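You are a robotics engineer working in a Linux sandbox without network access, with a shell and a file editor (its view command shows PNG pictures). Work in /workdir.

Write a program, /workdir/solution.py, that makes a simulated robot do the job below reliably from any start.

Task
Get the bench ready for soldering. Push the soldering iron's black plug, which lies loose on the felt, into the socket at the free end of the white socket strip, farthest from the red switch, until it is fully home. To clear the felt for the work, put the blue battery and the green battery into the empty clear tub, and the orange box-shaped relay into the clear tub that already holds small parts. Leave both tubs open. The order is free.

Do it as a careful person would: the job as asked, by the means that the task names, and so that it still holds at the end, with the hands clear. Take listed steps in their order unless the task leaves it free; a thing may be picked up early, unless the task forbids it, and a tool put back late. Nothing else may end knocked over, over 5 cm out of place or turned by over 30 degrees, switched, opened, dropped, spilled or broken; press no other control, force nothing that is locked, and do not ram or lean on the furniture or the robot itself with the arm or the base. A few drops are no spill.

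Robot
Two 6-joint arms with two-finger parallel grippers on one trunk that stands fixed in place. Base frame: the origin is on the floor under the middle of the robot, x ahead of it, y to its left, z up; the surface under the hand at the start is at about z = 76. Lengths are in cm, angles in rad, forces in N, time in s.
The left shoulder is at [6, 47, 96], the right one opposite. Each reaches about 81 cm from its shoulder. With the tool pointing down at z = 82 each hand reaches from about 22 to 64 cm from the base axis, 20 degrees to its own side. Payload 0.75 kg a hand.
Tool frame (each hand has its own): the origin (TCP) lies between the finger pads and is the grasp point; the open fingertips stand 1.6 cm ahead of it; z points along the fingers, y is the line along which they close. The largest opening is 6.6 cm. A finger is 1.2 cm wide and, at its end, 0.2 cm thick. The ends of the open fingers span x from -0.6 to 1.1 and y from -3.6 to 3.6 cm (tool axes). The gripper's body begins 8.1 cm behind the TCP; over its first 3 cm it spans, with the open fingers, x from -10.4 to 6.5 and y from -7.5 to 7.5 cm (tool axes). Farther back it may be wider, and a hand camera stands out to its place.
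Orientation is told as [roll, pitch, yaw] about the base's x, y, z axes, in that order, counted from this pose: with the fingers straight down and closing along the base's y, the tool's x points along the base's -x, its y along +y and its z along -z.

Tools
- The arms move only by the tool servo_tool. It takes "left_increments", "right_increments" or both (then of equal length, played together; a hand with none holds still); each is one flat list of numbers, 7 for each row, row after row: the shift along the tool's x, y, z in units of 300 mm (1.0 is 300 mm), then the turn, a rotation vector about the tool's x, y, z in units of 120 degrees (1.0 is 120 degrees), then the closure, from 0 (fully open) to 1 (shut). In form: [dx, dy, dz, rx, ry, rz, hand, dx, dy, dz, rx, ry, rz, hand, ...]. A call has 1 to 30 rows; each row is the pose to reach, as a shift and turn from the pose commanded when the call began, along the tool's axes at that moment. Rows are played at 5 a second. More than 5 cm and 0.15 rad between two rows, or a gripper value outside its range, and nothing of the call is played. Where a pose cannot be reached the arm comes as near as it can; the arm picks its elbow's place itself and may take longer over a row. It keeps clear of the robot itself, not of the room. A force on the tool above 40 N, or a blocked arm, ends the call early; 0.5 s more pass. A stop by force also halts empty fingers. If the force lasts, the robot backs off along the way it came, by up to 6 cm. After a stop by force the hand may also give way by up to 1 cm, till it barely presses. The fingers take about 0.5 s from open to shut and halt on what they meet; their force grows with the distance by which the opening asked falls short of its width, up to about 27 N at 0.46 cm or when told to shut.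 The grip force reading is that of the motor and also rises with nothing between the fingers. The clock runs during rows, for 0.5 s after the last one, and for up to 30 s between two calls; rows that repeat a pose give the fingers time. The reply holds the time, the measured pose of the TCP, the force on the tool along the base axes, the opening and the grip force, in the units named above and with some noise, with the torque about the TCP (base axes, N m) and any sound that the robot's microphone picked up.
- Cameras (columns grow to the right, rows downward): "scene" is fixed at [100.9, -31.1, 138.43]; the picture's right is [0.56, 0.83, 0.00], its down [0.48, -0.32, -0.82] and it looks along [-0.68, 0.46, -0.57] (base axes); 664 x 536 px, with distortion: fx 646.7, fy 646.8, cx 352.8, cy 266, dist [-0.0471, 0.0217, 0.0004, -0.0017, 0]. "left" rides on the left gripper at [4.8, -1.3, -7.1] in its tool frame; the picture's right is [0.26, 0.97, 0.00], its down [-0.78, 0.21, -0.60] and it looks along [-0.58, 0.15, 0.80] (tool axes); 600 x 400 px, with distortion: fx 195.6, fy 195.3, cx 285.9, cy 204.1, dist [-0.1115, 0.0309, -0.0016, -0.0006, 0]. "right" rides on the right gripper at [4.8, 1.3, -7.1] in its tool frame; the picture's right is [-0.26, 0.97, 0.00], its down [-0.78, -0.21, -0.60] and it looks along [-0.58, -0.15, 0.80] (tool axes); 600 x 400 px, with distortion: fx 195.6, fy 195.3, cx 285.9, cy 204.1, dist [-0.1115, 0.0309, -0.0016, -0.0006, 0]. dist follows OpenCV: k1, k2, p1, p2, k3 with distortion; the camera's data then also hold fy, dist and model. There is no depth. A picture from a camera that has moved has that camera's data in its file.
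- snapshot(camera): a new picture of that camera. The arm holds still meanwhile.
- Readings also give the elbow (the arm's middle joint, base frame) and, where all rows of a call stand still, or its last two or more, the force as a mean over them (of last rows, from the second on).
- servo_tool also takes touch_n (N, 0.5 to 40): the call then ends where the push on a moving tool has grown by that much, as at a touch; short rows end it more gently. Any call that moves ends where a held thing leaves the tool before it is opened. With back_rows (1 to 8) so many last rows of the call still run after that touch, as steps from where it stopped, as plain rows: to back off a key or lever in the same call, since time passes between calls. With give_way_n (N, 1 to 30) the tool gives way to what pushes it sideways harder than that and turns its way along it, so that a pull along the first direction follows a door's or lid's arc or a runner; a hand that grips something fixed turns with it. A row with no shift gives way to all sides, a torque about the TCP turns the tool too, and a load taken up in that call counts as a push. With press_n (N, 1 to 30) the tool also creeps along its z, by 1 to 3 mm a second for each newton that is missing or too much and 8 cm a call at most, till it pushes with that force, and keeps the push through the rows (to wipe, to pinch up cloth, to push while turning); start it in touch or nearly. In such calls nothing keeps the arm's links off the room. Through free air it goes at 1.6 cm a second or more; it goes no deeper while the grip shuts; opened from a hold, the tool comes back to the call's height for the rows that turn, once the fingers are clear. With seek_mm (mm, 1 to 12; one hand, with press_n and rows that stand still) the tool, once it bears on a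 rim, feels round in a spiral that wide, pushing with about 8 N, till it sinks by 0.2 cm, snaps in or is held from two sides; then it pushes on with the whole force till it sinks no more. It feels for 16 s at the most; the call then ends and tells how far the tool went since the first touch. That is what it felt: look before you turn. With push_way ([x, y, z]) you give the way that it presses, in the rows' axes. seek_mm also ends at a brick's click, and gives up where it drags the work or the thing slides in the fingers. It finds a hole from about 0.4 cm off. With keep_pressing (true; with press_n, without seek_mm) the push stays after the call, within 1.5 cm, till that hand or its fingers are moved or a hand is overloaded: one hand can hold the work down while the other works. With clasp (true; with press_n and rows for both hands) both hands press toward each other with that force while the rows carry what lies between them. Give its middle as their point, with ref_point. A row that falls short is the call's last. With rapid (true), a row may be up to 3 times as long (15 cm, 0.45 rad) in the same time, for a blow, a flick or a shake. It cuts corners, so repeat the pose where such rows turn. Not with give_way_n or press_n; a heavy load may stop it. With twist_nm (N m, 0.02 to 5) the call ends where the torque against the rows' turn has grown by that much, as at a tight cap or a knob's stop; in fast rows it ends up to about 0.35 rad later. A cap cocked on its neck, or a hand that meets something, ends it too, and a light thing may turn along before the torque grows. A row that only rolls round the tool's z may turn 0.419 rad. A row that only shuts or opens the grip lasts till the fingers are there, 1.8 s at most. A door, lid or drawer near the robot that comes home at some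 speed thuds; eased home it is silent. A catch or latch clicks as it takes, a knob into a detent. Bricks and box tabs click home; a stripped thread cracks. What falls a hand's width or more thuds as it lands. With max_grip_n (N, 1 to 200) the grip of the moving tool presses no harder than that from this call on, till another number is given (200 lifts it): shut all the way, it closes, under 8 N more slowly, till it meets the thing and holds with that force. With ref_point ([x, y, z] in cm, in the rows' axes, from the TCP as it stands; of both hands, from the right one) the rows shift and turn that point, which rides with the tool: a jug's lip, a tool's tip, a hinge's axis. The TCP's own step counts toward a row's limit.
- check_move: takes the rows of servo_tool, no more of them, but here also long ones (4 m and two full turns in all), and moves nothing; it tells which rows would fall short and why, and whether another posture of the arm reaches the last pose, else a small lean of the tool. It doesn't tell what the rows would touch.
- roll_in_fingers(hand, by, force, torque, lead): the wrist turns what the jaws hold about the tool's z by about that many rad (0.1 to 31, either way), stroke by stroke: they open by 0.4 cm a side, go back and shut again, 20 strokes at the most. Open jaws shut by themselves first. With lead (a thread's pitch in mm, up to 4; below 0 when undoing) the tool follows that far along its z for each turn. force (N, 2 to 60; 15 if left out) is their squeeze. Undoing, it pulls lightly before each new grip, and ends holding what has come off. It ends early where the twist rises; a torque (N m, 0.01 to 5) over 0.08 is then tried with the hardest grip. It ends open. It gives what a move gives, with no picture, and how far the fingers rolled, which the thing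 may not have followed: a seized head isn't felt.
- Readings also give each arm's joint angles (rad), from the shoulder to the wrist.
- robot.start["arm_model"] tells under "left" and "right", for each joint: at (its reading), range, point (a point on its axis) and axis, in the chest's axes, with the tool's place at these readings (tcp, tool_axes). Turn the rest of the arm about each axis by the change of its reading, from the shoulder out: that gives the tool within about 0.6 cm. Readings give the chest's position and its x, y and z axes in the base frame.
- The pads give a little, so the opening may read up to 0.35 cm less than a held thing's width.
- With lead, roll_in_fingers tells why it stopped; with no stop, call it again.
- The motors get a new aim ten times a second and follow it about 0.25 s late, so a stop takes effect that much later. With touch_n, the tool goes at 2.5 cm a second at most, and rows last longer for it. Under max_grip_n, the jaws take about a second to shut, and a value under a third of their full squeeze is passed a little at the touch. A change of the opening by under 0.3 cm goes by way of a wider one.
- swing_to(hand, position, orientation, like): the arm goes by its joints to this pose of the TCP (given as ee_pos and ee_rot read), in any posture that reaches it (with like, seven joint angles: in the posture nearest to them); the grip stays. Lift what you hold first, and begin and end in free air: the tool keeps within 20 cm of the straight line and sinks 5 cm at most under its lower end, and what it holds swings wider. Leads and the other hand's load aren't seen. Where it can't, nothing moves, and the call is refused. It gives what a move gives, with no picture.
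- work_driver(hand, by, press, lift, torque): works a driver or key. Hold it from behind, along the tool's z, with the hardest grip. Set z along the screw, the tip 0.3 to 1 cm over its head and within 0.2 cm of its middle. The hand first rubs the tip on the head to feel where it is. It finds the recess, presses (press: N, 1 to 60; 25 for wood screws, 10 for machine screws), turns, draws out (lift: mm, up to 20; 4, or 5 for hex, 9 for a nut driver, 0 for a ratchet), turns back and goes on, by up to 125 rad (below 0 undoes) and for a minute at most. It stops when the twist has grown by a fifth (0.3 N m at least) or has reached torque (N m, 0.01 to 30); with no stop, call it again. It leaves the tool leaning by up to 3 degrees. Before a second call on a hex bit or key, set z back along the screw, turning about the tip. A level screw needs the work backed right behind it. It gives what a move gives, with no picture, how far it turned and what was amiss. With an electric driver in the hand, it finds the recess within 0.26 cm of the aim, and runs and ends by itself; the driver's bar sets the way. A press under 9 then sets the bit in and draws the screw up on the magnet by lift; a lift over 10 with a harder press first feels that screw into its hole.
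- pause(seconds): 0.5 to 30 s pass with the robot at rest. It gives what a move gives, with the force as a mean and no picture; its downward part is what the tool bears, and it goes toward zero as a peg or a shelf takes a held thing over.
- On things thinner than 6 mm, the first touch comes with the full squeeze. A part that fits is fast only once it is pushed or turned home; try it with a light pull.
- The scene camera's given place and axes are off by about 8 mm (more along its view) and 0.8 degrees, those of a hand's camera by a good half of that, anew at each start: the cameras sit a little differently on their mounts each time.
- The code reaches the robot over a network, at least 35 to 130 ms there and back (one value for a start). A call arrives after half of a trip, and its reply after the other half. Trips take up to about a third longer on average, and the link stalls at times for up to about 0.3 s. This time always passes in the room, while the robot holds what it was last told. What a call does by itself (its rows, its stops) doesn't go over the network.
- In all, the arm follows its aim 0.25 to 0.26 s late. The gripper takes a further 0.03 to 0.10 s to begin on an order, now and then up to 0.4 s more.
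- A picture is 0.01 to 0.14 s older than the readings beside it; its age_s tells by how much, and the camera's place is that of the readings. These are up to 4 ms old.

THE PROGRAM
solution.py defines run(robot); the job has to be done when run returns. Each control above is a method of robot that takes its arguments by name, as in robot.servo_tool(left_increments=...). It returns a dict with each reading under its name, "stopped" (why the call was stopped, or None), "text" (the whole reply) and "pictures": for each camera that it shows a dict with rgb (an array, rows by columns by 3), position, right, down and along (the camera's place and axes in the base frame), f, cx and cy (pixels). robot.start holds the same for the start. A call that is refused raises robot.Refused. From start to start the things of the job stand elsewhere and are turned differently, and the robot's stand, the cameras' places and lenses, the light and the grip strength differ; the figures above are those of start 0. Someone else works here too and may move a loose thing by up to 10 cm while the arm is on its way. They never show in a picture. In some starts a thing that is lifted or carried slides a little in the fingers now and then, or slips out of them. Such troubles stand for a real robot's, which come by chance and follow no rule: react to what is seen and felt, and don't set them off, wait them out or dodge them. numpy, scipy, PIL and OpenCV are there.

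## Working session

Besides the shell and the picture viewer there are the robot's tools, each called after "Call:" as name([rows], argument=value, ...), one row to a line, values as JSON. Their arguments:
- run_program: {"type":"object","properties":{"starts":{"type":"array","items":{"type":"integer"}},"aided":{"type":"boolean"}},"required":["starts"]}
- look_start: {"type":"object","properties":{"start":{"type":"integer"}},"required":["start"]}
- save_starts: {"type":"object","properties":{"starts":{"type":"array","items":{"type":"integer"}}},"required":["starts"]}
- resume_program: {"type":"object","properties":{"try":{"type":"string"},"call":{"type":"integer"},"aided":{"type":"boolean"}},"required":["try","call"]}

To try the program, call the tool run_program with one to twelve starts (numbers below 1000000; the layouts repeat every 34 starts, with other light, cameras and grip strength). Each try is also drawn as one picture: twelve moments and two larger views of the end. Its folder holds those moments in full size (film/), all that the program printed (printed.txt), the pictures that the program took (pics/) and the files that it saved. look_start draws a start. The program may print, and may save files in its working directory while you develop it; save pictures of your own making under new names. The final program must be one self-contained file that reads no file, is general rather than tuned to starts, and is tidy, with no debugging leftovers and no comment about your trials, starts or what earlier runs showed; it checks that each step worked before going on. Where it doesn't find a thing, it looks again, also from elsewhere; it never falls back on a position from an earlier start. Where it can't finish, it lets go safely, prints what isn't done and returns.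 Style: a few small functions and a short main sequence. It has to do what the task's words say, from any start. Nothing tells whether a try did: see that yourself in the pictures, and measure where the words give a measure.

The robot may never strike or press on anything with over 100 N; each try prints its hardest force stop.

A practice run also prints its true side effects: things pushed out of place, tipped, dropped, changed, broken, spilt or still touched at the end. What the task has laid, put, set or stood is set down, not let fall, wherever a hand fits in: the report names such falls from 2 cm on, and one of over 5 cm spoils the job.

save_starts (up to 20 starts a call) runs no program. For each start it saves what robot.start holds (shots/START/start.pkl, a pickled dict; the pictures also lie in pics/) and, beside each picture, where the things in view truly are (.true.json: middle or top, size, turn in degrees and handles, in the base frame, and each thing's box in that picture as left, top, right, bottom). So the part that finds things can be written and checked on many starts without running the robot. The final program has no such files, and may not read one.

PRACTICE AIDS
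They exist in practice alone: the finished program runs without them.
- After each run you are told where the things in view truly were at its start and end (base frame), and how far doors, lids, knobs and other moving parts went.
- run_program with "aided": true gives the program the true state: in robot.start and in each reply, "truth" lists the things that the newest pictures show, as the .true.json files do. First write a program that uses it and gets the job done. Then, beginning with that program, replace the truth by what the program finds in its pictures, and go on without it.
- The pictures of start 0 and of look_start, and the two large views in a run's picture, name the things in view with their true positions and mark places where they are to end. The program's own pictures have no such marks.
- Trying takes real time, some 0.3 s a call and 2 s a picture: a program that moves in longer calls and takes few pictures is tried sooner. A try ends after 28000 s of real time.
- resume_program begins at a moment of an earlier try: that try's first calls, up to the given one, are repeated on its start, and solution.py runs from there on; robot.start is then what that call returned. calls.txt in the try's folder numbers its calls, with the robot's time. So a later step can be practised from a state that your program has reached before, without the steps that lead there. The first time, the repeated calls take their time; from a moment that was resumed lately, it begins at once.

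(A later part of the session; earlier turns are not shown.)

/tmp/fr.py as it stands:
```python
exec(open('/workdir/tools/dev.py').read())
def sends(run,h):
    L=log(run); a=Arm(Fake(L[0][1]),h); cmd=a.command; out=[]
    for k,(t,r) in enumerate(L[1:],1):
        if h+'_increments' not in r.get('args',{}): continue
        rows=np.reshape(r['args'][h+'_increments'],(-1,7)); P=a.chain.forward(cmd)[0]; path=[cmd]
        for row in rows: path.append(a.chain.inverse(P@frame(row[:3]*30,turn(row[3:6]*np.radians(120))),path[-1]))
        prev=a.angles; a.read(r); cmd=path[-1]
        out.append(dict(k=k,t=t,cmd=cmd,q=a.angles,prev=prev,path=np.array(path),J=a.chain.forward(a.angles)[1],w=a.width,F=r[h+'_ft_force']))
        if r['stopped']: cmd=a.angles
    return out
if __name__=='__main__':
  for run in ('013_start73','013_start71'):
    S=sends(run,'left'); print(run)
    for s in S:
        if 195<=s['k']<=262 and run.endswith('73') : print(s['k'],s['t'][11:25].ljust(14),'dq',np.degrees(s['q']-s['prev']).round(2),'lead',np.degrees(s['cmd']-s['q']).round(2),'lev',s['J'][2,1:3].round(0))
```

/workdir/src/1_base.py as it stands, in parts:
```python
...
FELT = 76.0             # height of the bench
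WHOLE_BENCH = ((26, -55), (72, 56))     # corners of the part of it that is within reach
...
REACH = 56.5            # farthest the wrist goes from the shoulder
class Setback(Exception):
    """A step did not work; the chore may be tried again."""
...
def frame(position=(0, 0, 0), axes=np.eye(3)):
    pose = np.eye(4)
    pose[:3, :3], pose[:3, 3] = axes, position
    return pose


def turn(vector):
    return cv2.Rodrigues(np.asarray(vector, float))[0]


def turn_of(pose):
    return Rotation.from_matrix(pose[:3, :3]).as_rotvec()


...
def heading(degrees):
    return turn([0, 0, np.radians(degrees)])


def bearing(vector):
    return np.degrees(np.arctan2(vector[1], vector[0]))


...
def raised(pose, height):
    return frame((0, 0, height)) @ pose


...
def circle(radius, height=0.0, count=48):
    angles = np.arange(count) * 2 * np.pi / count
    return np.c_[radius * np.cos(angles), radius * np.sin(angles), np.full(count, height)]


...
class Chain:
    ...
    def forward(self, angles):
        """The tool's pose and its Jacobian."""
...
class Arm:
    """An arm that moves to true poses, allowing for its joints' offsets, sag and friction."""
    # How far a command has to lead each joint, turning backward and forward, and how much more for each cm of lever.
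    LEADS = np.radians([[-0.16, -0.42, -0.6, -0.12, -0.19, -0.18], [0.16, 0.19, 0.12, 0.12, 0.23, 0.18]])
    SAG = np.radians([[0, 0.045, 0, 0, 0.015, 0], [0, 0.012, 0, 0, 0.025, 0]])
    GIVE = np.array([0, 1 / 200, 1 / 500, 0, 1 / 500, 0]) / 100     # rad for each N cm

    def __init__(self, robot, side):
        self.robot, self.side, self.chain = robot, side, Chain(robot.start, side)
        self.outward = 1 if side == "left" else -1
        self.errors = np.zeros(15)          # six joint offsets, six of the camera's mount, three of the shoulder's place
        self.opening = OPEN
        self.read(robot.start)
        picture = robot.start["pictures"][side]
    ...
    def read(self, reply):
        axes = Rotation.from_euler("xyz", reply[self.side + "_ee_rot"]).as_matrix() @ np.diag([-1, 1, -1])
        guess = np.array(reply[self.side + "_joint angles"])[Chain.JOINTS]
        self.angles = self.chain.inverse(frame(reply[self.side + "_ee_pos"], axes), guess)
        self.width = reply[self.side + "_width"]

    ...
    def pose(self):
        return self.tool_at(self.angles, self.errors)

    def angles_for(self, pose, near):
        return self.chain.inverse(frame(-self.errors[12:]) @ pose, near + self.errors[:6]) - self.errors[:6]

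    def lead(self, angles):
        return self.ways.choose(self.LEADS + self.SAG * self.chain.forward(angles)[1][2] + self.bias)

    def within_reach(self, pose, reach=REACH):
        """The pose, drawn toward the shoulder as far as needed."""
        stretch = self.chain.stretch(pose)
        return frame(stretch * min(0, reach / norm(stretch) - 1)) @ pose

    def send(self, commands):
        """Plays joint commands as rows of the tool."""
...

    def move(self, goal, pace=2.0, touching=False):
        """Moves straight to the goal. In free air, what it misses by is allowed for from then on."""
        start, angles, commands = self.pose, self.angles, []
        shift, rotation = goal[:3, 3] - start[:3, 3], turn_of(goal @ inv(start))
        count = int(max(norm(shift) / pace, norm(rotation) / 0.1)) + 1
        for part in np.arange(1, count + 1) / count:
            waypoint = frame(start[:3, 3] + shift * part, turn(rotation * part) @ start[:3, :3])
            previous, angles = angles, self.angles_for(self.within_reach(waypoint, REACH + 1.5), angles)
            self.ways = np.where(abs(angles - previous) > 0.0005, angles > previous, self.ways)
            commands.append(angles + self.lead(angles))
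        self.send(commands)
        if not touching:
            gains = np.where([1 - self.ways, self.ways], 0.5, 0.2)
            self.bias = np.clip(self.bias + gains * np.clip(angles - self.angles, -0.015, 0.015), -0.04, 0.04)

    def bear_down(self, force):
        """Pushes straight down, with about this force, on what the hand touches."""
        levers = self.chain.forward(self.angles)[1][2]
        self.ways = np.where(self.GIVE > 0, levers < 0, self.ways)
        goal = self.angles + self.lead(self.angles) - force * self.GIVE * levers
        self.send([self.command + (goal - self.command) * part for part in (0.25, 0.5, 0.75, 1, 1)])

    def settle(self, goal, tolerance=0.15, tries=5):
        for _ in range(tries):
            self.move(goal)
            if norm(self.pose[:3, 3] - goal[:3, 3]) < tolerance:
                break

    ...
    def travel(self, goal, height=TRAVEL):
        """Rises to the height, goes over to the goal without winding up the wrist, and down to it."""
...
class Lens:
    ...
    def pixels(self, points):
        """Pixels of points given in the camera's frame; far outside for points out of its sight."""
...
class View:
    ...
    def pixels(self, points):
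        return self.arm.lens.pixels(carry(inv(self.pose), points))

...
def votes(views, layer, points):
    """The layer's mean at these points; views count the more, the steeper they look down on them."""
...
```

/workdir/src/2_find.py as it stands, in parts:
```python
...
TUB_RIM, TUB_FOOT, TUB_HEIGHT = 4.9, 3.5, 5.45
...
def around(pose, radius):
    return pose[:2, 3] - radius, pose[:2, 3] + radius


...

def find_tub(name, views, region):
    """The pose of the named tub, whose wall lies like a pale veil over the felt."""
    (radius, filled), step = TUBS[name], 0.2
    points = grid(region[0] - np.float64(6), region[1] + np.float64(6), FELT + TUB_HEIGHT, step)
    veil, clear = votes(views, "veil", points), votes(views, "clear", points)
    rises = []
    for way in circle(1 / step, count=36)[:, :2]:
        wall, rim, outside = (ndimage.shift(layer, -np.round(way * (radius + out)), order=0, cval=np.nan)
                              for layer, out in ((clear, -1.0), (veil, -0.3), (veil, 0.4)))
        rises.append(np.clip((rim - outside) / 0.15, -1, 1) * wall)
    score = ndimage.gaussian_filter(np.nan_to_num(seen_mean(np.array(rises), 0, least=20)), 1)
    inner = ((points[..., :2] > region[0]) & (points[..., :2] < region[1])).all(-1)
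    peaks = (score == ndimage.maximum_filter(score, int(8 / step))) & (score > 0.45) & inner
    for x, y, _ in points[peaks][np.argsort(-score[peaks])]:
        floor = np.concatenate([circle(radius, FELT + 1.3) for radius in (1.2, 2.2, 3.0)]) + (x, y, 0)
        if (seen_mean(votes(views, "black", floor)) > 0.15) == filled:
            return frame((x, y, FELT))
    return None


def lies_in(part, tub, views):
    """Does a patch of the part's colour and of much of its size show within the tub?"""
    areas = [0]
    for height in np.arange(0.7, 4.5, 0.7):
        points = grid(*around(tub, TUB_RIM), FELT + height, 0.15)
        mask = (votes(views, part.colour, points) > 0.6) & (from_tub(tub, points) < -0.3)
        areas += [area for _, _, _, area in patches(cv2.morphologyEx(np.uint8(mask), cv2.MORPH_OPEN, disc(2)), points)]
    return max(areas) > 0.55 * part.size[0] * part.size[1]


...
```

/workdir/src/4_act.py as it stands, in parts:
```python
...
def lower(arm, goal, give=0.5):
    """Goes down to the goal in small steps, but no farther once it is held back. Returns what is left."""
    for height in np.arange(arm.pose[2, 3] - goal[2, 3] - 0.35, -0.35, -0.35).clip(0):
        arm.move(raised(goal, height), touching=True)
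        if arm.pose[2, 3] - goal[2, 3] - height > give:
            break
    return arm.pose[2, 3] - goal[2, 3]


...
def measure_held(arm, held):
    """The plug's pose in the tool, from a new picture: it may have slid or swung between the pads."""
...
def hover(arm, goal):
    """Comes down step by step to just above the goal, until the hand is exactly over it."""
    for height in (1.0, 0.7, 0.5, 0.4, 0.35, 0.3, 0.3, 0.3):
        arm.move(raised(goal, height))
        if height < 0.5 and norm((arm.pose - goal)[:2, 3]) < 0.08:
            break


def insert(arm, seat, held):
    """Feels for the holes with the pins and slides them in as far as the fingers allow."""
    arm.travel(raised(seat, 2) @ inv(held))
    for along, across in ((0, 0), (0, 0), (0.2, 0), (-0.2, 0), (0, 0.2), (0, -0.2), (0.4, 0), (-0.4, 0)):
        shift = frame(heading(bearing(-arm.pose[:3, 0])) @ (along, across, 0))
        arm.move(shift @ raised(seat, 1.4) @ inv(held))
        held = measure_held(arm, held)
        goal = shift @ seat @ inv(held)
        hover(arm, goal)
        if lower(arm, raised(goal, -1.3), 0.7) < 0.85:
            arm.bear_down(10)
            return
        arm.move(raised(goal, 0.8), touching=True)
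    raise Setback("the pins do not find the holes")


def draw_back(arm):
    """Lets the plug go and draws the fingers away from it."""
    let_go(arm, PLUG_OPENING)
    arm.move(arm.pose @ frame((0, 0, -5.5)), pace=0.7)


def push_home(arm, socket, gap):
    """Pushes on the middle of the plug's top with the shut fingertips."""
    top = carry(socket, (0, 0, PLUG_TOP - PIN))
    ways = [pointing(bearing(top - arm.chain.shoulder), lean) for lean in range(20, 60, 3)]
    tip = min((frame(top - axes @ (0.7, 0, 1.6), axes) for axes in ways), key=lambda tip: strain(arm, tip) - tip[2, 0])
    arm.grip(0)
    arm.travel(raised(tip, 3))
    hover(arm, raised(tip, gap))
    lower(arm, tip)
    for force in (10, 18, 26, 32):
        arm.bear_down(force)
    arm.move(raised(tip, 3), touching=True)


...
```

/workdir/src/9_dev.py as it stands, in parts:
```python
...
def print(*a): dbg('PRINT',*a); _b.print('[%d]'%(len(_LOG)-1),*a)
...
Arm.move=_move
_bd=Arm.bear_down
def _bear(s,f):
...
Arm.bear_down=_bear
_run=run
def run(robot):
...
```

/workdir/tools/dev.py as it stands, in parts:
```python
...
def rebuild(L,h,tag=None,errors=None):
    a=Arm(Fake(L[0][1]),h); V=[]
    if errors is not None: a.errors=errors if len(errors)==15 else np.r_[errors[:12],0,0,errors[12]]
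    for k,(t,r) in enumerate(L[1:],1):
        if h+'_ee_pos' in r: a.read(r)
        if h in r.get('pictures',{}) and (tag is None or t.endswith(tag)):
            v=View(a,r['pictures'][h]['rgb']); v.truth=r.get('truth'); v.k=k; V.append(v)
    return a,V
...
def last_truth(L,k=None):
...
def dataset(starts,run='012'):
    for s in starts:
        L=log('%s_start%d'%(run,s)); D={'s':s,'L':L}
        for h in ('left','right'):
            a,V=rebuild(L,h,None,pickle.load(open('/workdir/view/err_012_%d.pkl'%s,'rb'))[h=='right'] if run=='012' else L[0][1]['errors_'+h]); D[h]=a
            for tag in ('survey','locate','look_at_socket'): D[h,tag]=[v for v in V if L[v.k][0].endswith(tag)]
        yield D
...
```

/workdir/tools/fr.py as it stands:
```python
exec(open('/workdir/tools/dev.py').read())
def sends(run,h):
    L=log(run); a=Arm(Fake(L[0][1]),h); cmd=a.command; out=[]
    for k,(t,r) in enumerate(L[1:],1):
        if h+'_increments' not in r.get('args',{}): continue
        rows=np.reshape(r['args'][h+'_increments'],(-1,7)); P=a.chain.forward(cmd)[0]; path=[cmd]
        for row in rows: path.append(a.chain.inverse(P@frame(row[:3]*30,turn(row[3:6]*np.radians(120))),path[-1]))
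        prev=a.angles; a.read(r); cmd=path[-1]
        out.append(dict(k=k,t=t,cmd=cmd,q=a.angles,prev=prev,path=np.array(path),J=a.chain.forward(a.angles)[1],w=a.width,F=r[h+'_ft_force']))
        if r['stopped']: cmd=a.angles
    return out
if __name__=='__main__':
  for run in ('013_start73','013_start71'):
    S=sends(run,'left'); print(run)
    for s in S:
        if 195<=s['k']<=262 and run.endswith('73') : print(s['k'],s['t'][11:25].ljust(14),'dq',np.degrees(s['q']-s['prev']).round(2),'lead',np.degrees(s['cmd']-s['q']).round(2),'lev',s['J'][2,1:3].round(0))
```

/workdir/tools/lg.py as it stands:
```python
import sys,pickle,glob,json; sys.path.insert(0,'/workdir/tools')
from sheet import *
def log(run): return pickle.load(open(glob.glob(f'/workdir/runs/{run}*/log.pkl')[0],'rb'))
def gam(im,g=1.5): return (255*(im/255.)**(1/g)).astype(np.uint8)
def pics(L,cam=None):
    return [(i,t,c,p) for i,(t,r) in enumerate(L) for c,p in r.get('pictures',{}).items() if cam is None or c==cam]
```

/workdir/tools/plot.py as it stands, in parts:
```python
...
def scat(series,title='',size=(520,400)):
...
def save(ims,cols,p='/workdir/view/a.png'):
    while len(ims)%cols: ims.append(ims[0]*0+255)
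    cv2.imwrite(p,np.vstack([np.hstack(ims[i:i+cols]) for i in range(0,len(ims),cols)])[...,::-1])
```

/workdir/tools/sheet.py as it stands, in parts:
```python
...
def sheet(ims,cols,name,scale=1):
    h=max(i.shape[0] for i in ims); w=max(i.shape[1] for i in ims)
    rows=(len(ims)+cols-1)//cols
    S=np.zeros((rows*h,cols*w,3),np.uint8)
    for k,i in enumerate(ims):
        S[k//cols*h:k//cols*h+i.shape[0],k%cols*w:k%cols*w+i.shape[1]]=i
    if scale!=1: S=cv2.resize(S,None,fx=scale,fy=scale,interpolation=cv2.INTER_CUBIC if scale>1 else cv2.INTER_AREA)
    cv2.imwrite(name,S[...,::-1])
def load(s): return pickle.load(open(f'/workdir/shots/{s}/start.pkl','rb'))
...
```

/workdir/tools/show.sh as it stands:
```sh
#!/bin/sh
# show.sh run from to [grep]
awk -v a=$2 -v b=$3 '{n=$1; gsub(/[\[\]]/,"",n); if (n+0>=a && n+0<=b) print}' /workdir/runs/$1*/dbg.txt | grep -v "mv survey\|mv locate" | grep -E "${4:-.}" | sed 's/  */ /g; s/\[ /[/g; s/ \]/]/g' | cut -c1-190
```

```bash
cd /workdir && tools/show.sh 016_start71 62 80 | cut -c1-170; python - <<'E'
import pickle
L=pickle.load(open('/workdir/runs/016_start71/log.pkl','rb'))
for k in range(len(L)-4,len(L)): r=L[k][1]; print(k,L[k][0],r['time_s'],r['left_ee_pos'],r['left_width'],r['left_grip_force'],r['text'].split('chest axes')[-1][50:300] if 'snap' not in L[k][0] else '',[ (t['centre'],t['tilt']) for t in r.get('truth',[]) if 'iron plug' in t['name']], r.keys() if k==len(L)-1 else '')
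E
```

```text
[64] best_plug [44.65 -2.36 76.03] y-13.2 t1.9 0.88 zaxis [1.75 0.73] TRUE [([45.9, -2.4, 78.1], 77.0, 1)]
[64] find_plug [44.65 -2.36 76.03] y-13.2 t1.9 TRUE [([45.9, -2.4, 78.1], 77.0, 1)]
[64] plan_plugging 0.1 [0. 0. 3.15] y156.0 t33.0 [64.71 18.85 79.95] y-0.3 t0.0
[65] mv pick_plug [41.89 0.06 86.] err [0.03 -0.03 0.21] [0.2 -0.2 -0.] F [13.0, -19.7, -4.4] w 6.59
[66] mv pick_plug [41.89 0.06 85.11] err [-0.1 0.06 -0.06] [-0.1 -0.1 -0.2] F [0.5, -1.1, 6.4] w 6.59
[67] mv pick_plug [41.89 0.06 85.11] err [0.04 0.03 0.04] [0.1 0.1 0.2] F [-6.8, 9.5, 2.1] w 6.59
[68] fit_plug 1 [44.65 -2.32 75.95] y-14.7 t3.0 0.85 zaxis [2.88 -0.65] c [45.52 -2.54 78.01] TRUE [([45.9, -2.4, 78.1], 77.0, 1)]
[68] fit_plug 3 [44.64 -2.33 76.03] y-13.5 t1.9 0.89 zaxis [1.92 0.21] c [45.49 -2.51 78.1] TRUE [([45.9, -2.4, 78.1], 77.0, 1)]
[69] mv pick_plug [43.33 -1.15 82.16] err [-0.08 0.02 -0.01] [-0.2 -0.2 0.1] F [-12.5, 16.0, 4.3] w 6.59
[70] fit_plug 1 [44.61 -2.25 76.02] y-13.3 t3.0 0.91 zaxis [2.87 -0.89] c [45.5 -2.46 78.08] TRUE [([45.9, -2.4, 78.1], 77.0, 1)]
[70] fit_plug 4 [44.62 -2.28 76.05] y-13.8 t2.1 0.86 zaxis [2.06 -0.26] c [45.48 -2.48 78.12] TRUE [([45.9, -2.4, 78.1], 77.0, 1)]
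[72] mv pick_plug [44.34 -1.97 80.05] err [-0.04 -0.06 0.03] [-0.2 0. -0.4] F [-14.4, 18.0, 4.0] w 5.4
[73] mv pick_plug [44.74 -2.3 79.2] err [0.01 -0.01 0.08] [0.1 -0.1 -0.] F [-14.1, 18.6, 4.5] w 5.4
[75] fit_plug 1 [44.7 -2.27 76.11] y-13.8 t2.1 0.98 zaxis [2.14 0.18] c [45.55 -2.46 78.18] TRUE [([46.0, -2.4, 78.1], 77.0, 1)]
[76] mv insert [44.86 -2.36 86.] err [0.06 -0.03 0.25] [0. 0.1 0.2] F [-2.1, 1.8, -9.8] w 0.0
74 servo_tool pick_plug/grip 120.7 [45.23, -2.35, 79.33] 3.4 32.6 0]] [([46.0, -2.4, 78.1], 1)] Traceback (most recent call last):
  File "<stdin>", line 3, in <module>
KeyError: 'time_s'
```

View /workdir/runs/016_start71/film.png

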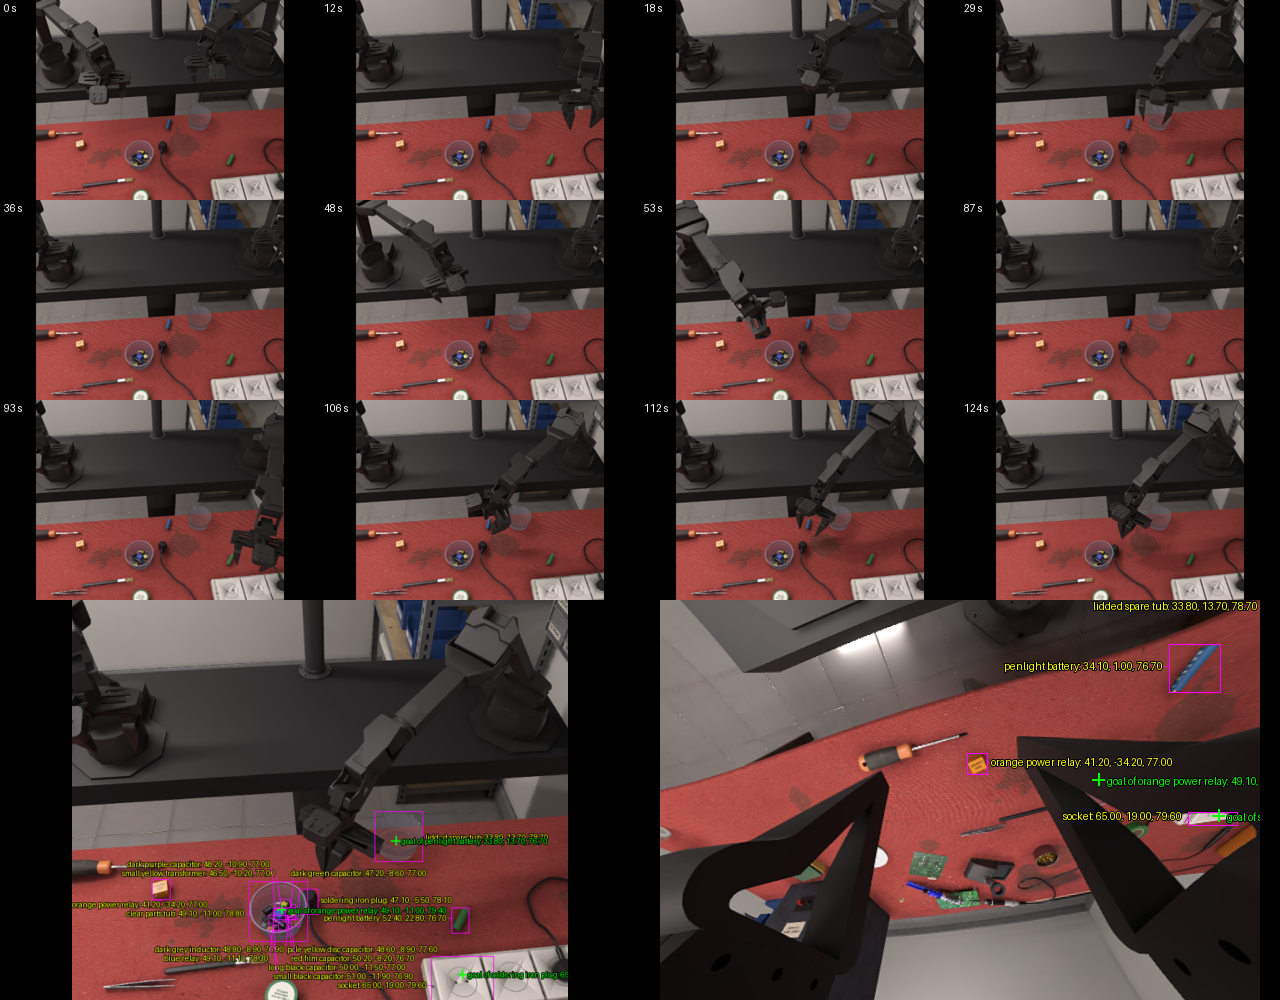

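```bash
cd /workdir
cat > /tmp/f6.py <<'E'
exec(open('/workdir/tools/fr.py').read().split("if __name__")[0])
import sys; from plot import *
X=[];Y=[]
for run in ('016_start73','016_start70','016_start74'):
    L=log(run); S=sends(run,'left')
    for s in S:
        r=L[s['k']][1]; J=s['J'].copy(); J[:3]/=100; tau=J.T@np.r_[r['left_ft_force'],r['left_torque']]
        if s['k']>60: X.append(tau); Y.append(np.degrees(s['cmd']-s['q']))
X=np.array(X);Y=np.array(Y); ims=[]
for j in range(6):
    c=np.polyfit(X[:,j],Y[:,j],1); print(j+1,c,'k=%.0f'%(-57.3/c[0]),np.std(Y[:,j]-np.polyval(c,X[:,j]))); ims.append(scat([(X[:,j],Y[:,j],(255,0,0))],'j%d'%(j+1),(400,300)))
save(ims,3)
for run in ('014_start71','014_start73','014_start70','014_start74'):
    L=log(run); S=sends(run,'left')
    for s in S:
        if 'push_home/bear' in s['t'] or 'push_home/lower' in s['t']:
            r=L[s['k']][1]; J=s['J'].copy(); J[:3]/=100; tau=J.T@np.r_[r['left_ft_force'],r['left_torque']]
            print(run[4:],s['k'],s['t'][21:26],'lead',np.degrees(s['cmd']-s['q']).round(1)[[1,2,4]],'tau',tau.round(1)[[1,2,4]],'lev',s['J'][2,[1,2,4]].round(0),'dq',np.degrees(s['q']-s['prev']).round(1)[[1,2,4]],r['left_ee_pos'],r['left_ft_force'])
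E
python /tmp/f6.py
```

```text
1 [-0.03 -0.01] k=2154 0.18002183074520317
2 [-0.29 -0.66] k=195 0.7155005652996663
3 [-0.11 -0.52] k=511 0.2803543704708223
4 [-0.29 -0.28] k=195 0.544702021161541
5 [ 0.   -0.08] k=-129192 0.3351339066913889
6 [-2.21  0.14] k=26 0.5520587662462474
start71 277 lower lead [ 0.1 -0.4  0.2] tau [-2.5 -0.7  0.1] lev [-65. -39. -11.] dq [ 0.2  0.2 -0.6] [64.82, 19.05, 85.03] [-3.8, 1.7, 4.4]
start71 278 lower lead [ 0.3 -0.2 -0.3] tau [-4.2 -2.9 -0.8] lev [-65. -39. -11.] dq [ 0.1 -0.1 -0. ] [64.84, 19.04, 85.0] [2.0, -1.9, 6.6]
start71 279 lower lead [ 0.5 -0.  -0.3] tau [-4.2 -1.8  0.1] lev [-65. -39. -11.] dq [ 0.1  0.  -0.4] [64.94, 19.04, 84.99] [-3.1, 0.6, 7.6]
start71 280 bear_ lead [ 1.9 -0.3  0.8] tau [-8.7 -4.3 -0.6] lev [-65. -39. -11.] dq [ 0.   0.3 -0.7] [65.02, 19.04, 84.92] [-3.5, 1.3, 14.5]
start71 281 bear_ lead [3.1 0.4 0.6] tau [-15.1  -9.1  -2.3] lev [-65. -39. -11.] dq [ 0.3 -0.1 -0.3] [65.09, 18.95, 84.77] [0.6, -1.2, 23.5]
start71 282 bear_ lead [4.9 0.4 0.9] tau [-18.8  -8.   -0.6] lev [-65. -39. -11.] dq [ 0.   0.2 -0.5] [65.14, 18.92, 84.73] [-13.6, 6.3, 31.9]
start71 283 bear_ lead [6.  0.9 0.6] tau [1.4 2.2 1. ] lev [-66. -39. -11.] dq [ 0.  -0.1 -0.1] [65.13, 18.79, 84.76] [-6.7, 2.9, -1.3]
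start71 303 lower lead [ 0.9 -0.7  0. ] tau [0.2 3.4 2.7] lev [-65. -39. -11.] dq [ 0.  -0.  -0.5] [64.83, 19.01, 85.26] [-14.2, 6.3, 2.8]
start71 304 lower lead [0.9 0.2 0. ] tau [-2.7 -1.  -0.2] lev [-65. -39. -11.] dq [ 0.3 -0.  -0.5] [64.89, 18.97, 84.97] [-2.8, 2.3, 4.2]
start71 305 bear_ lead [2.2 0.6 0.5] tau [-8.7 -5.8 -1.7] lev [-65. -39. -11.] dq [ 0.2 -0.  -0.2] [64.9, 18.96, 84.75] [3.6, -1.1, 13.2]
start71 306 bear_ lead [3.8 1.  0.6] tau [-12.5  -5.3  -0.6] lev [-65. -39. -11.] dq [ 0.1 -0.  -0.2] [64.9, 18.84, 84.66] [-9.8, 4.6, 20.7]
start71 307 bear_ lead [5.1 1.2 0.8] tau [-18.9 -10.2  -2.1] lev [-65. -39. -11.] dq [ 0.3  0.1 -0.3] [64.94, 18.94, 84.34] [-3.9, 2.3, 30.4]
start71 308 bear_ lead [6.5 1.7 0.3] tau [0.5 0.9 0.4] lev [-65. -39. -11.] dq [-0.  -0.2  0.2] [64.95, 18.93, 84.42] [-3.1, 1.5, -0.6]
start73 276 lower lead [ 0.2 -0.3 -0.2] tau [-3.2 -2.6 -0.8] lev [-65. -39. -11.] dq [ 0.3 -0.   0. ] [64.56, 18.48, 85.23] [3.9, -0.6, 4.8]
start73 277 lower lead [ 0.3 -0.1 -0.3] tau [-2.1  2.4  2.2] lev [-65. -39. -11.] dq [ 0.2 -0.1 -0.3] [64.63, 18.45, 85.12] [-16.8, 7.3, 6.0]
start73 278 lower lead [ 0.6  0.1 -0.6] tau [-3.4 -0.1  1.1] lev [-65. -39. -11.] dq [ 0.  -0.  -0.1] [64.67, 18.45, 85.1] [-7.9, 3.8, 7.3]
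start73 279 bear_ lead [1.9 0.1 0.5] tau [-9.  -3.2  0.3] lev [-65. -39. -11.] dq [ 0.1 -0.1 -0.4] [64.79, 18.44, 85.07] [-9.7, 4.5, 15.9]
start73 280 bear_ lead [3.3 0.6 0.2] tau [-12.4  -2.8   1.2] lev [-65. -39. -11.] dq [ 0.3 -0.2  0.1] [64.77, 18.32, 84.89] [-21.3, 10.3, 22.5]
start73 281 bear_ lead [4.9 0.5 0.9] tau [-19.6  -8.6  -0.7] lev [-65. -39. -11.] dq [ 0.1  0.2 -0.5] [64.74, 18.16, 84.71] [-13.7, 5.0, 33.2]
start73 282 bear_ lead [6.1 1.1 0.6] tau [0.5 0.8 0.4] lev [-66. -39. -11.] dq [ 0.1 -0.2 -0.1] [64.73, 17.95, 84.74] [-2.4, 0.7, -0.4]
start73 301 lower lead [ 0.8 -0.4 -0.1] tau [1.6 5.2 3.2] lev [-65. -39. -11.] dq [ 0.  -0.2  0.3] [64.67, 18.56, 85.44] [-19.7, 9.0, 0.5]
start73 302 lower lead [1.1 0.  0. ] tau [-3.5 -2.6 -0.7] lev [-65. -39. -11.] dq [ 0.   0.5 -0.5] [64.61, 18.65, 85.14] [2.7, -2.2, 5.5]
start73 303 lower lead [ 1.1 -0.7  0.1] tau [0.2 3.9 3. ] lev [-65. -39. -11.] dq [ 0.3  0.1 -0.4] [64.63, 18.59, 84.87] [-16.3, 8.0, 3.2]
start73 304 bear_ lead [2.2 0.6 0.4] tau [-5.9 -0.6  1. ] lev [-65. -39. -11.] dq [ 0.2  0.1 -0.3] [64.65, 18.59, 84.67] [-14.2, 6.1, 11.2]
start73 305 bear_ lead [3.7 1.1 0.6] tau [-12.6  -6.2  -1.3] lev [-65. -39. -11.] dq [ 0.2 -0.  -0.4] [64.77, 18.63, 84.55] [-6.9, 2.2, 20.2]
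start73 306 bear_ lead [5.3 1.3 0.2] tau [-20.2 -10.9  -2.3] lev [-65. -39. -11.] dq [0.1 0.  0.1] [64.77, 18.8, 84.42] [-4.7, 2.9, 32.5]
start73 307 bear_ lead [6.6 1.6 0.7] tau [0.5 0.6 0.2] lev [-65. -39. -11.] dq [-0.1  0.  -0.3] [64.72, 18.55, 84.51] [-2.2, 0.1, -0.7]
start70 384 lower lead [ 0.3 -0.5  0.2] tau [-3.8 -3.2 -1.1] lev [-67. -41. -13.] dq [ 0.2  0.2 -0.4] [64.75, 14.81, 85.13] [4.8, -1.7, 5.3]
start70 385 lower lead [ 0.6 -0.4 -0.2] tau [-2.9  0.4  1. ] lev [-67. -41. -13.] dq [ 0. -0.  0.] [64.74, 14.8, 85.1] [-9.6, 4.8, 6.5]
start70 386 lower lead [ 0.7 -0.5  0.3] tau [-5.7 -4.2 -1.4] lev [-67. -41. -13.] dq [ 0.1  0.1 -1. ] [64.87, 14.68, 85.07] [3.8, -2.0, 8.3]
start70 387 bear_ lead [ 1.9 -0.2  1.1] tau [-8.3 -3.1 -0.7] lev [-67. -41. -13.] dq [ 0.2  0.  -0.5] [64.88, 14.54, 84.89] [-9.1, 4.7, 13.4]
start70 388 bear_ lead [3.4 0.2 1.1] tau [-15.   -8.4  -2.4] lev [-67. -41. -13.] dq [ 0.3  0.  -0.5] [64.9, 14.44, 84.69] [-2.6, 1.8, 23.2]
start70 389 bear_ lead [4.8 0.5 1.6] tau [-19.6 -10.3  -2.7] lev [-67. -41. -14.] dq [ 0.4  0.  -0.8] [64.96, 14.29, 84.41] [-6.4, 3.7, 30.9]
start70 390 bear_ lead [6.3 0.7 1.6] tau [-0.  -0.7 -0.4] lev [-68. -41. -14.] dq [ 0.1  0.  -0.6] [65.05, 14.19, 84.44] [3.0, -1.5, -0.6]
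start74 457 lower lead [ 0.2 -0.5 -0. ] tau [-2.6 -1.3 -0. ] lev [-67. -41. -12.] dq [ 0.2 -0.  -0.1] [64.68, 14.28, 85.05] [-0.7, 0.2, 4.7]
start74 458 lower lead [ 0.4 -0.2 -0.4] tau [-1.2  3.4  2.5] lev [-67. -41. -12.] dq [ 0.1 -0.1 -0.1] [64.73, 14.26, 85.0] [-19.2, 10.4, 4.9]
start74 459 lower lead [ 0.6 -0.2 -0.3] tau [-4.6 -2.5 -0.4] lev [-67. -41. -13.] dq [ 0.1  0.  -0.4] [64.83, 14.25, 84.99] [-0.9, -0.4, 7.7]
start74 460 bear_ lead [ 2.  -0.3  1.1] tau [-11.6  -9.1  -3.4] lev [-67. -41. -13.] dq [ 0.   0.2 -0.5] [64.86, 14.2, 84.94] [10.2, -6.1, 15.9]
start74 461 bear_ lead [3.5 0.1 1. ] tau [-13.6  -5.8  -0.9] lev [-67. -41. -13.] dq [ 0.1  0.1 -0.2] [64.82, 14.14, 84.8] [-11.5, 5.5, 22.2]
start74 462 bear_ lead [4.8 0.4 1.4] tau [-19.3  -9.4  -2.2] lev [-67. -41. -13.] dq [ 0.4  0.1 -0.5] [64.81, 14.11, 84.4] [-10.9, 4.8, 30.4]
start74 463 bear_ lead [6.3 0.9 0.9] tau [1.7 3.5 1.8] lev [-67. -41. -13.] dq [ 0.  -0.1  0.1] [64.86, 14.15, 84.45] [-11.7, 6.7, -0.9]
```

View /workdir/view/a.png

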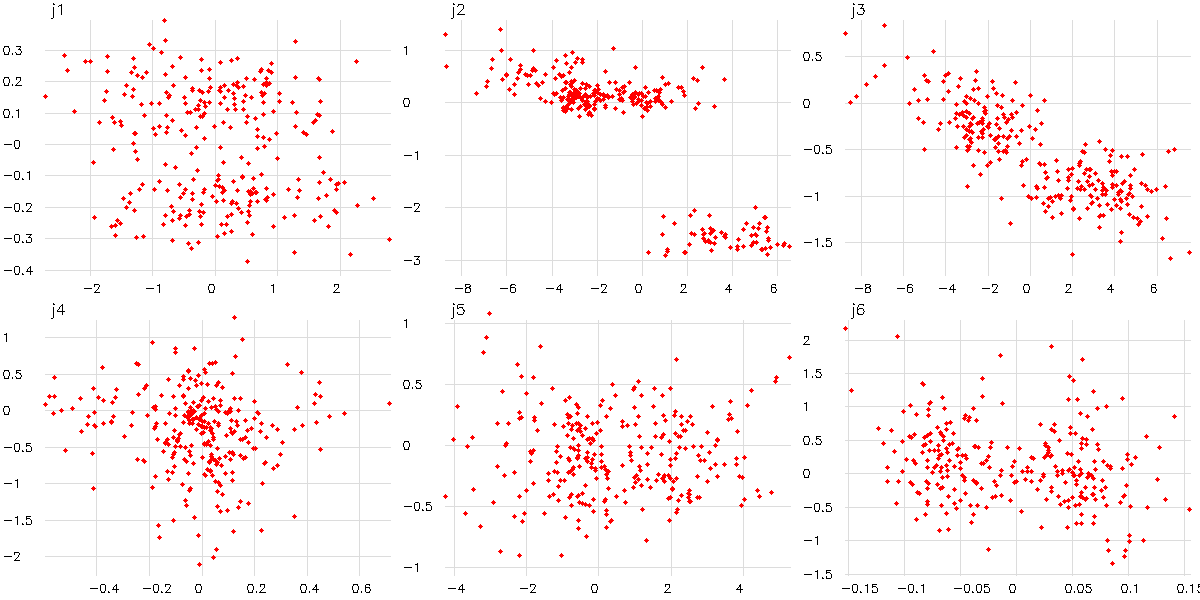

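```bash
cd /workdir && python - <<'E'
p='src/1_base.py'; s=open(p).read()
s=s.replace("GIVE = np.array([0, 1 / 200, 1 / 500, 0, 1 / 500, 0]) / 100","GIVE = np.array([0, 1 / 200, 1 / 550, 1 / 130, 1 / 130, 0]) / 100")
old=s[s.index("    def move(self, goal"):s.index("    def settle(")]
new='''    def move(self, goal, pace=2.0, push=None):
        """Moves straight to the goal. In free air, what it misses by is allowed for from then on.

        Where the hand may touch something, push is the force with which it is to bear down in the end."""
        start, angles, commands = self.pose, self.angles, []
        shift, rotation = goal[:3, 3] - start[:3, 3], turn_of(goal @ inv(start))
        count = int(max(norm(shift) / pace, norm(rotation) / 0.1, (push or 0) / 3)) + 1
        bend = -(push or 0) * self.GIVE * self.chain.forward(angles)[1][2]
        for part in np.arange(1, count + 1) / count:
            waypoint = frame(start[:3, 3] + shift * part, turn(rotation * part) @ start[:3, :3])
            previous, angles = angles, self.angles_for(self.within_reach(waypoint, REACH + 1.5), angles)
            self.ways = np.where(abs(angles - previous) > 0.0005 / count, angles > previous, self.ways)
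            commands.append(angles + self.lead(angles) + part * bend)
        self.send(commands)
        if push is None:
            gains = np.where([1 - self.ways, self.ways], 0.5, 0.2)
            self.bias = np.clip(self.bias + gains * np.clip(angles - self.angles, -0.015, 0.015), -0.04, 0.04)

'''
s=s.replace(old,new)
open(p,'w').write(s)
p='src/4_act.py'; s=open(p).read()
s=s.replace("touching=True","push=0")
old=s[s.index("def insert("):s.index("def draw_back")]
new='''def insert(arm, seat, held):
    """Feels for the holes with the pins and slides them in as far as the fingers allow.

    The pins are set down just short of the holes, as they slide away from the shoulder when pressed."""
    arm.travel(raised(seat, 2) @ inv(held))
    for short, across in [(0.1, 0)] * 3 + [(0.2, 0), (0, 0), (0.1, 0.12), (0.1, -0.12), (0.3, 0), (0.15, 0.25), (0.15, -0.25)]:
        aim = frame(heading(bearing(arm.chain.shoulder - seat[:3, 3])) @ (short, across, 0)) @ seat
        arm.move(raised(aim, 1.4) @ inv(held))
        held = measure_held(arm, held)
        goal = aim @ inv(held)
        hover(arm, goal)
        arm.move(raised(goal, -0.1), pace=0.25, push=0)
        arm.move(raised(goal, -1.0), pace=0.3, push=0)
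        if arm.pose[2, 3] < goal[2, 3] - 0.27:
            return arm.move(raised(seat, -1.2) @ inv(held), push=9)
        arm.move(raised(goal, 0.8), push=0)
    raise Setback("the pins do not find the holes")


'''
s=s.replace(old,new)
s=s.replace('''    lower(arm, tip)
    for force in (10, 18, 26, 32):
        arm.bear_down(force)
''','''    arm.move(tip, pace=0.3, push=0)
    for _ in range(2):
        arm.move(raised(tip, -0.2), push=25)
''')
open(p,'w').write(s)
p='src/9_dev.py'; s=open(p).read()
s=s[:s.index("_bd=Arm.bear_down")]+s[s.index("_run=run"):]
open(p,'w').write(s)
E
tools/show.sh 014_start74 130 330 "find_|plan_|tub_drop|PRINT|lies|lower [0-9-]" | cut -c1-170
```

```text
[142] find_tub empty tub [34.2 16.8 76.] y0.0 t0.0 TRUE [([34.3, 16.4, 78.7], -116.0, 0)]
[142] lies_in blue battery True 
[146] find_tub empty tub [34.2 16.8 76.] y0.0 t0.0 TRUE [([34.3, 16.4, 78.7], -116.0, 0)]
[146] lies_in green battery False 
[150] find_part green battery [46.92 20.71 76.7] y18.4 t0.0 TRUE [([34.3, 16.4, 77.1], 139.0, 0), ([47.0, 20.2, 76.7], -162.0, 0)]
[150] tub_drop green battery [34.35 16.67 78.05] y140.0 t0.0 
[150] plan_stowing green battery left [47.11 20.78 77.8] y-161.6 t0.0 3.2 True 
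[153] find_part green battery [46.9 20.71 76.7] y18.4 t0.0 TRUE [([34.3, 16.4, 77.1], 139.0, 0), ([47.0, 20.2, 76.7], -162.0, 0)]
[164] tub_drop green battery [34.1 16.63 78.05] y60.0 t0.0 
[167] find_tub empty tub None TRUE [([34.3, 16.4, 78.7], -116.0, 0)]
[171] find_tub empty tub [34.2 16.8 76.] y0.0 t0.0 TRUE [([34.3, 16.4, 78.7], -116.0, 0)]
[171] tub_drop green battery [34.1 16.63 78.05] y60.0 t0.0 
[173] find_tub empty tub None TRUE [([34.3, 16.4, 78.7], -116.0, 0)]
[177] find_tub empty tub [34.2 16.8 76.] y0.0 t0.0 TRUE [([34.3, 16.4, 78.7], -116.0, 0)]
[177] tub_drop green battery [34.1 16.63 78.05] y60.0 t0.0 
[179] find_tub empty tub None TRUE [([34.3, 16.4, 78.7], -116.0, 0)]
[183] find_tub empty tub [34.2 16.8 76.] y0.0 t0.0 TRUE [([34.3, 16.4, 78.7], -116.0, 0)]
[194] PRINT green battery: the hand does not get into the empty tub
[200] find_tub empty tub [34.2 16.8 76.] y0.0 t0.0 TRUE [([34.3, 16.4, 78.7], -116.0, 0)]
[200] lies_in green battery False 
[204] find_part green battery [47.25 20.38 76.7] y18.4 t0.0 TRUE [([34.3, 16.4, 77.1], 139.0, 0), ([47.3, 19.9, 76.7], -162.0, 0)]
[204] tub_drop green battery [34.35 16.67 78.05] y140.0 t0.0 
[204] plan_stowing green battery left [47.44 20.45 77.8] y-161.6 t0.0 3.2 True 
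[207] find_part green battery [47.22 20.34 76.7] y18.4 t0.0 TRUE [([34.3, 16.4, 77.1], 139.0, 0), ([47.3, 19.9, 76.7], -162.0, 0)]
[218] tub_drop green battery [34.1 16.63 78.05] y60.0 t0.0 
[221] find_tub empty tub None TRUE [([34.3, 16.4, 78.7], -116.0, 0)]
[225] find_tub empty tub [34.2 16.8 76.] y0.0 t0.0 TRUE [([34.3, 16.4, 78.7], -116.0, 0)]
[225] tub_drop green battery [34.1 16.63 78.05] y60.0 t0.0 
[227] find_tub empty tub None TRUE [([34.3, 16.4, 78.7], -116.0, 0)]
[231] find_tub empty tub [34.2 16.8 76.] y0.0 t0.0 TRUE [([34.3, 16.4, 78.7], -116.0, 0)]
[231] tub_drop green battery [34.1 16.63 78.05] y60.0 t0.0 
[233] find_tub empty tub None TRUE [([34.3, 16.4, 78.7], -116.0, 0)]
[237] find_tub empty tub [34.2 16.8 76.] y0.0 t0.0 TRUE [([34.3, 16.4, 78.7], -116.0, 0)]
[247] PRINT green battery: the hand does not get into the empty tub
[253] find_tub empty tub [34.2 16.8 76.] y0.0 t0.0 TRUE [([34.3, 16.4, 78.7], -116.0, 0)]
[253] lies_in green battery False 
[257] find_part green battery [47.3 20.36 76.7] y18.4 t0.0 TRUE [([34.3, 16.4, 77.1], 139.0, 0), ([47.4, 19.8, 76.7], -162.0, 0)]
[257] tub_drop green battery [34.35 16.67 78.05] y140.0 t0.0 
[257] plan_stowing green battery left [47.49 20.42 77.8] y-161.6 t0.0 3.2 True 
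[260] find_part green battery [47.29 20.38 76.7] y17.7 t0.0 TRUE [([34.3, 16.4, 77.1], 139.0, 0), ([47.4, 19.8, 76.7], -162.0, 0)]
[272] tub_drop green battery [34.1 16.63 78.05] y60.0 t0.0 
[275] find_tub empty tub None TRUE [([34.3, 16.4, 78.7], -116.0, 0)]
[279] find_tub empty tub [34.2 16.8 76.] y0.0 t0.0 TRUE [([34.3, 16.4, 78.7], -116.0, 0)]
[279] tub_drop green battery [34.1 16.63 78.05] y60.0 t0.0 
[281] find_tub empty tub None TRUE [([34.3, 16.4, 78.7], -116.0, 0)]
[285] find_tub empty tub [34.2 16.8 76.] y0.0 t0.0 TRUE [([34.3, 16.4, 78.7], -116.0, 0)]
[285] tub_drop green battery [34.1 16.63 78.05] y60.0 t0.0 
[287] find_tub empty tub None TRUE [([34.3, 16.4, 78.7], -116.0, 0)]
[291] find_tub empty tub [34.2 16.8 76.] y0.0 t0.0 TRUE [([34.3, 16.4, 78.7], -116.0, 0)]
[302] PRINT green battery: the hand does not get into the empty tub
[308] find_tub empty tub [34.2 16.8 76.] y0.0 t0.0 TRUE [([34.3, 16.4, 78.7], -116.0, 0)]
[308] lies_in green battery False 
[312] find_part green battery [47.58 20.07 76.7] y18.4 t0.0 TRUE [([34.3, 16.4, 77.1], 139.0, 0), ([47.7, 19.5, 76.7], -162.0, 0)]
[312] tub_drop green battery [34.35 16.67 78.05] y140.0 t0.0 
[312] plan_stowing green battery left [47.77 20.14 77.8] y-161.6 t0.0 3.2 True 
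[315] find_part green battery [47.63 20.06 76.7] y18.4 t0.0 TRUE [([34.3, 16.4, 77.1], 139.0, 0), ([47.7, 19.5, 76.7], -162.0, 0)]
[327] tub_drop green battery [34.1 16.63 78.05] y60.0 t0.0 
[330] find_tub empty tub None TRUE [([34.3, 16.4, 78.7], -116.0, 0)]
```

```bash
cd /workdir && cat > /tmp/t1.py <<'E'
exec(open('/workdir/tools/dev.py').read())
ims=[]
for run in ('014_start74','014_start71'):
  L=log(run)
  for h in ('left','right'):
    a,V=rebuild(L,h,'put_in_tub',L[0][1]['errors_'+h])
    for v in V[:2]:
        t=[t for t in v.truth if ('spare tub' if h=='left' else 'parts tub') in t['name']][0]
        im=gam(v.rgb,1.3).copy()
        for p in v.pixels(circle(4.9,FELT+TUB_HEIGHT,24)+[*t['centre'][:2],0]): cv2.circle(im,tuple(np.int32(p)),1,(0,255,255),-1)
        ims.append(lab(im,'%s %d'%(run,v.k)))
sheet(ims,3,'/workdir/view/a.png',0.9)
E
python /tmp/t1.py
```

```text
(no output)
```

View /workdir/view/a.png

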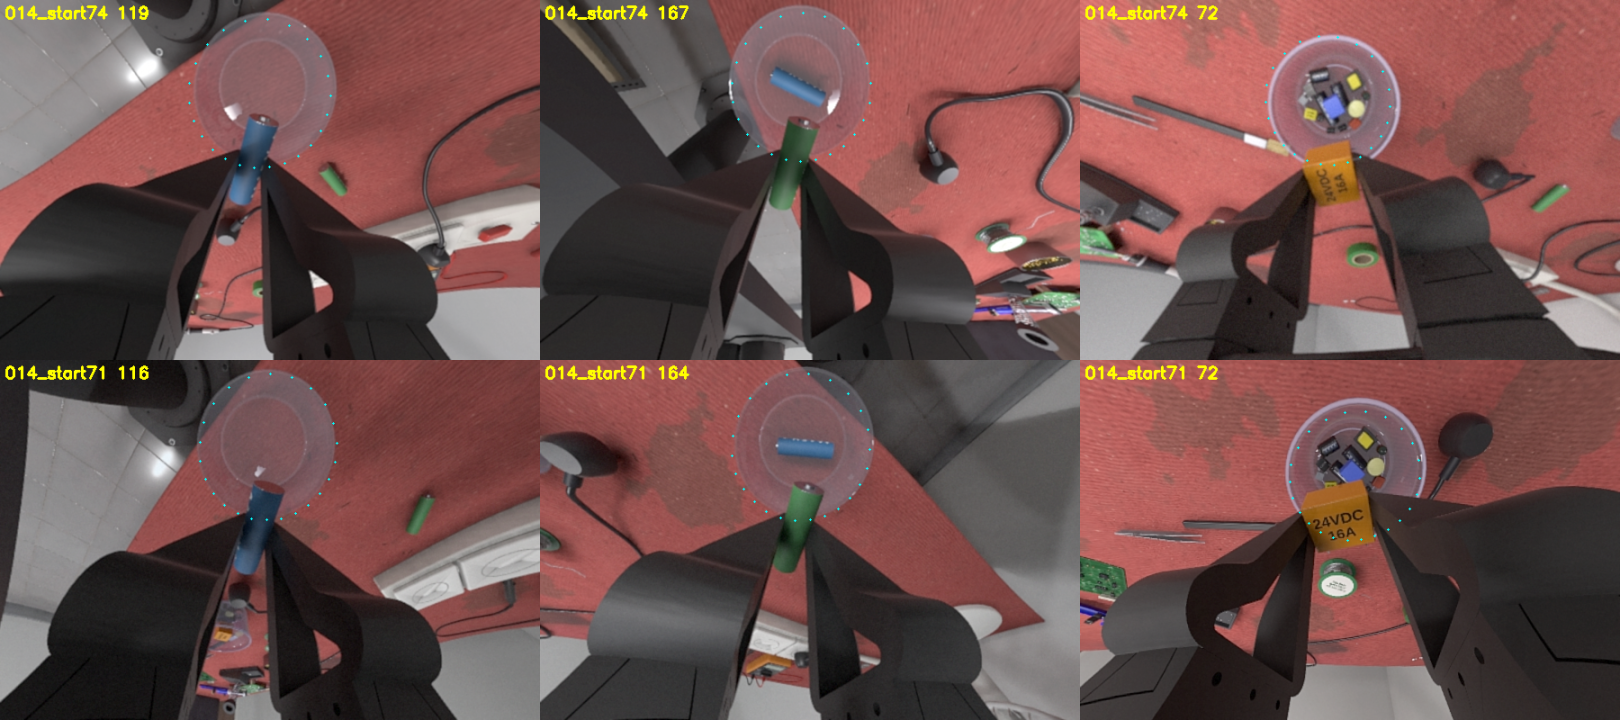

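```bash
cd /workdir && python - <<'E'
p='src/2_find.py'; s=open(p).read()
old=s[s.index("    veil, clear = votes(views"):s.index("    inner = ((points")]
new='''    veil, clear = votes(views, "veil", points), votes(views, "clear", points)
    total = count = 0
    for way in circle(1 / step, count=36)[:, :2]:
        wall, rim, outside, backed = (ndimage.shift(layer, -np.round(way * (radius + out)), order=0, cval=np.nan)
                                      for layer, out in ((clear, -1.0), (veil, -0.3), (veil, 0.4), (clear, 0.4)))
        rise = np.clip((rim - outside) / 0.15, -1, 1) * wall * backed
        total, count = total + np.nan_to_num(rise), count + np.where(np.isfinite(rise), backed, 0)
    score = ndimage.gaussian_filter(total / np.maximum(count, 24), 1)
'''
open(p,'w').write(s.replace(old,new))
E
cat > /tmp/t2.py <<'E'
exec(open('/workdir/tools/dev.py').read())
import inspect
src=open('/workdir/src/2_find.py').read(); src=src[src.index('def find_tub'):src.index('def lies_in')]
exec(src.replace('def find_tub','def tub_scores').replace('score > 0.45','score > 0.1').split('    for x, y, _ in points[peaks]')[0]+'    return sorted(zip(score[peaks],map(tuple,points[peaks][:,:2])),reverse=True)')
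def rep(V,region,T):
    out=[]
    for name,tn in (('empty tub','spare tub'),('parts tub','parts tub')):
        ts=[np.array(t['centre'][:2]) for k,t in T.items() if 'tub' in k]; me=[np.array(t['centre'][:2]) for k,t in T.items() if tn in k][0]
        S=tub_scores(name,V,region); good=[s for s,p in S if norm(me-p)<1.5]; bad=[s for s,p in S if min(norm(t-p) for t in ts)>1.5]
        out.append('%s %.2f/%.2f'%(name[0],max(good+[0]),max(bad+[0])))
    return ' '.join(out)
for D in dataset(range(68,80,2)):
    T=last_truth(D['L']); print(D['s'],rep(D['left','survey']+D['right','survey'],WHOLE_BENCH,T))
for run in ('014_start74','014_start71','014_start70','014_start73'):
  L=log(run); o=[]
  for h in ('left','right'):
    a,V=rebuild(L,h,'put_in_tub',L[0][1]['errors_'+h])
    for v in V[:3]:
        T=last_truth(L,v.k+1); t=[t for t in v.truth if ('spare tub' if h=='left' else 'parts tub') in t['name']][0]
        o.append(rep([v],around(frame(t['centre']),12),T).split(' ')[1 if h=='left' else 3])
  print(run,o)
E
python /tmp/t2.py
```

```text
68 e 0.84/0.31 p 0.69/0.31
70 e 0.70/0.26 p 0.78/0.19
72 e 0.88/0.25 p 0.68/0.24
74 e 0.19/0.65 p 0.74/0.64
76 e 0.69/0.28 p 0.75/0.28
78 e 0.76/0.26 p 0.71/0.27
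014_start74 ['0.82/0.13', '0.70/0.19', '0.68/0.19', '0.81/0.21']
014_start71 ['0.79/0.00', '0.80/0.25', '0.76/0.17']
014_start70 ['0.75/0.11', '0.75/0.00', '0.74/0.24']
014_start73 ['0.86/0.15', '0.86/0.13', '0.76/0.23']
```

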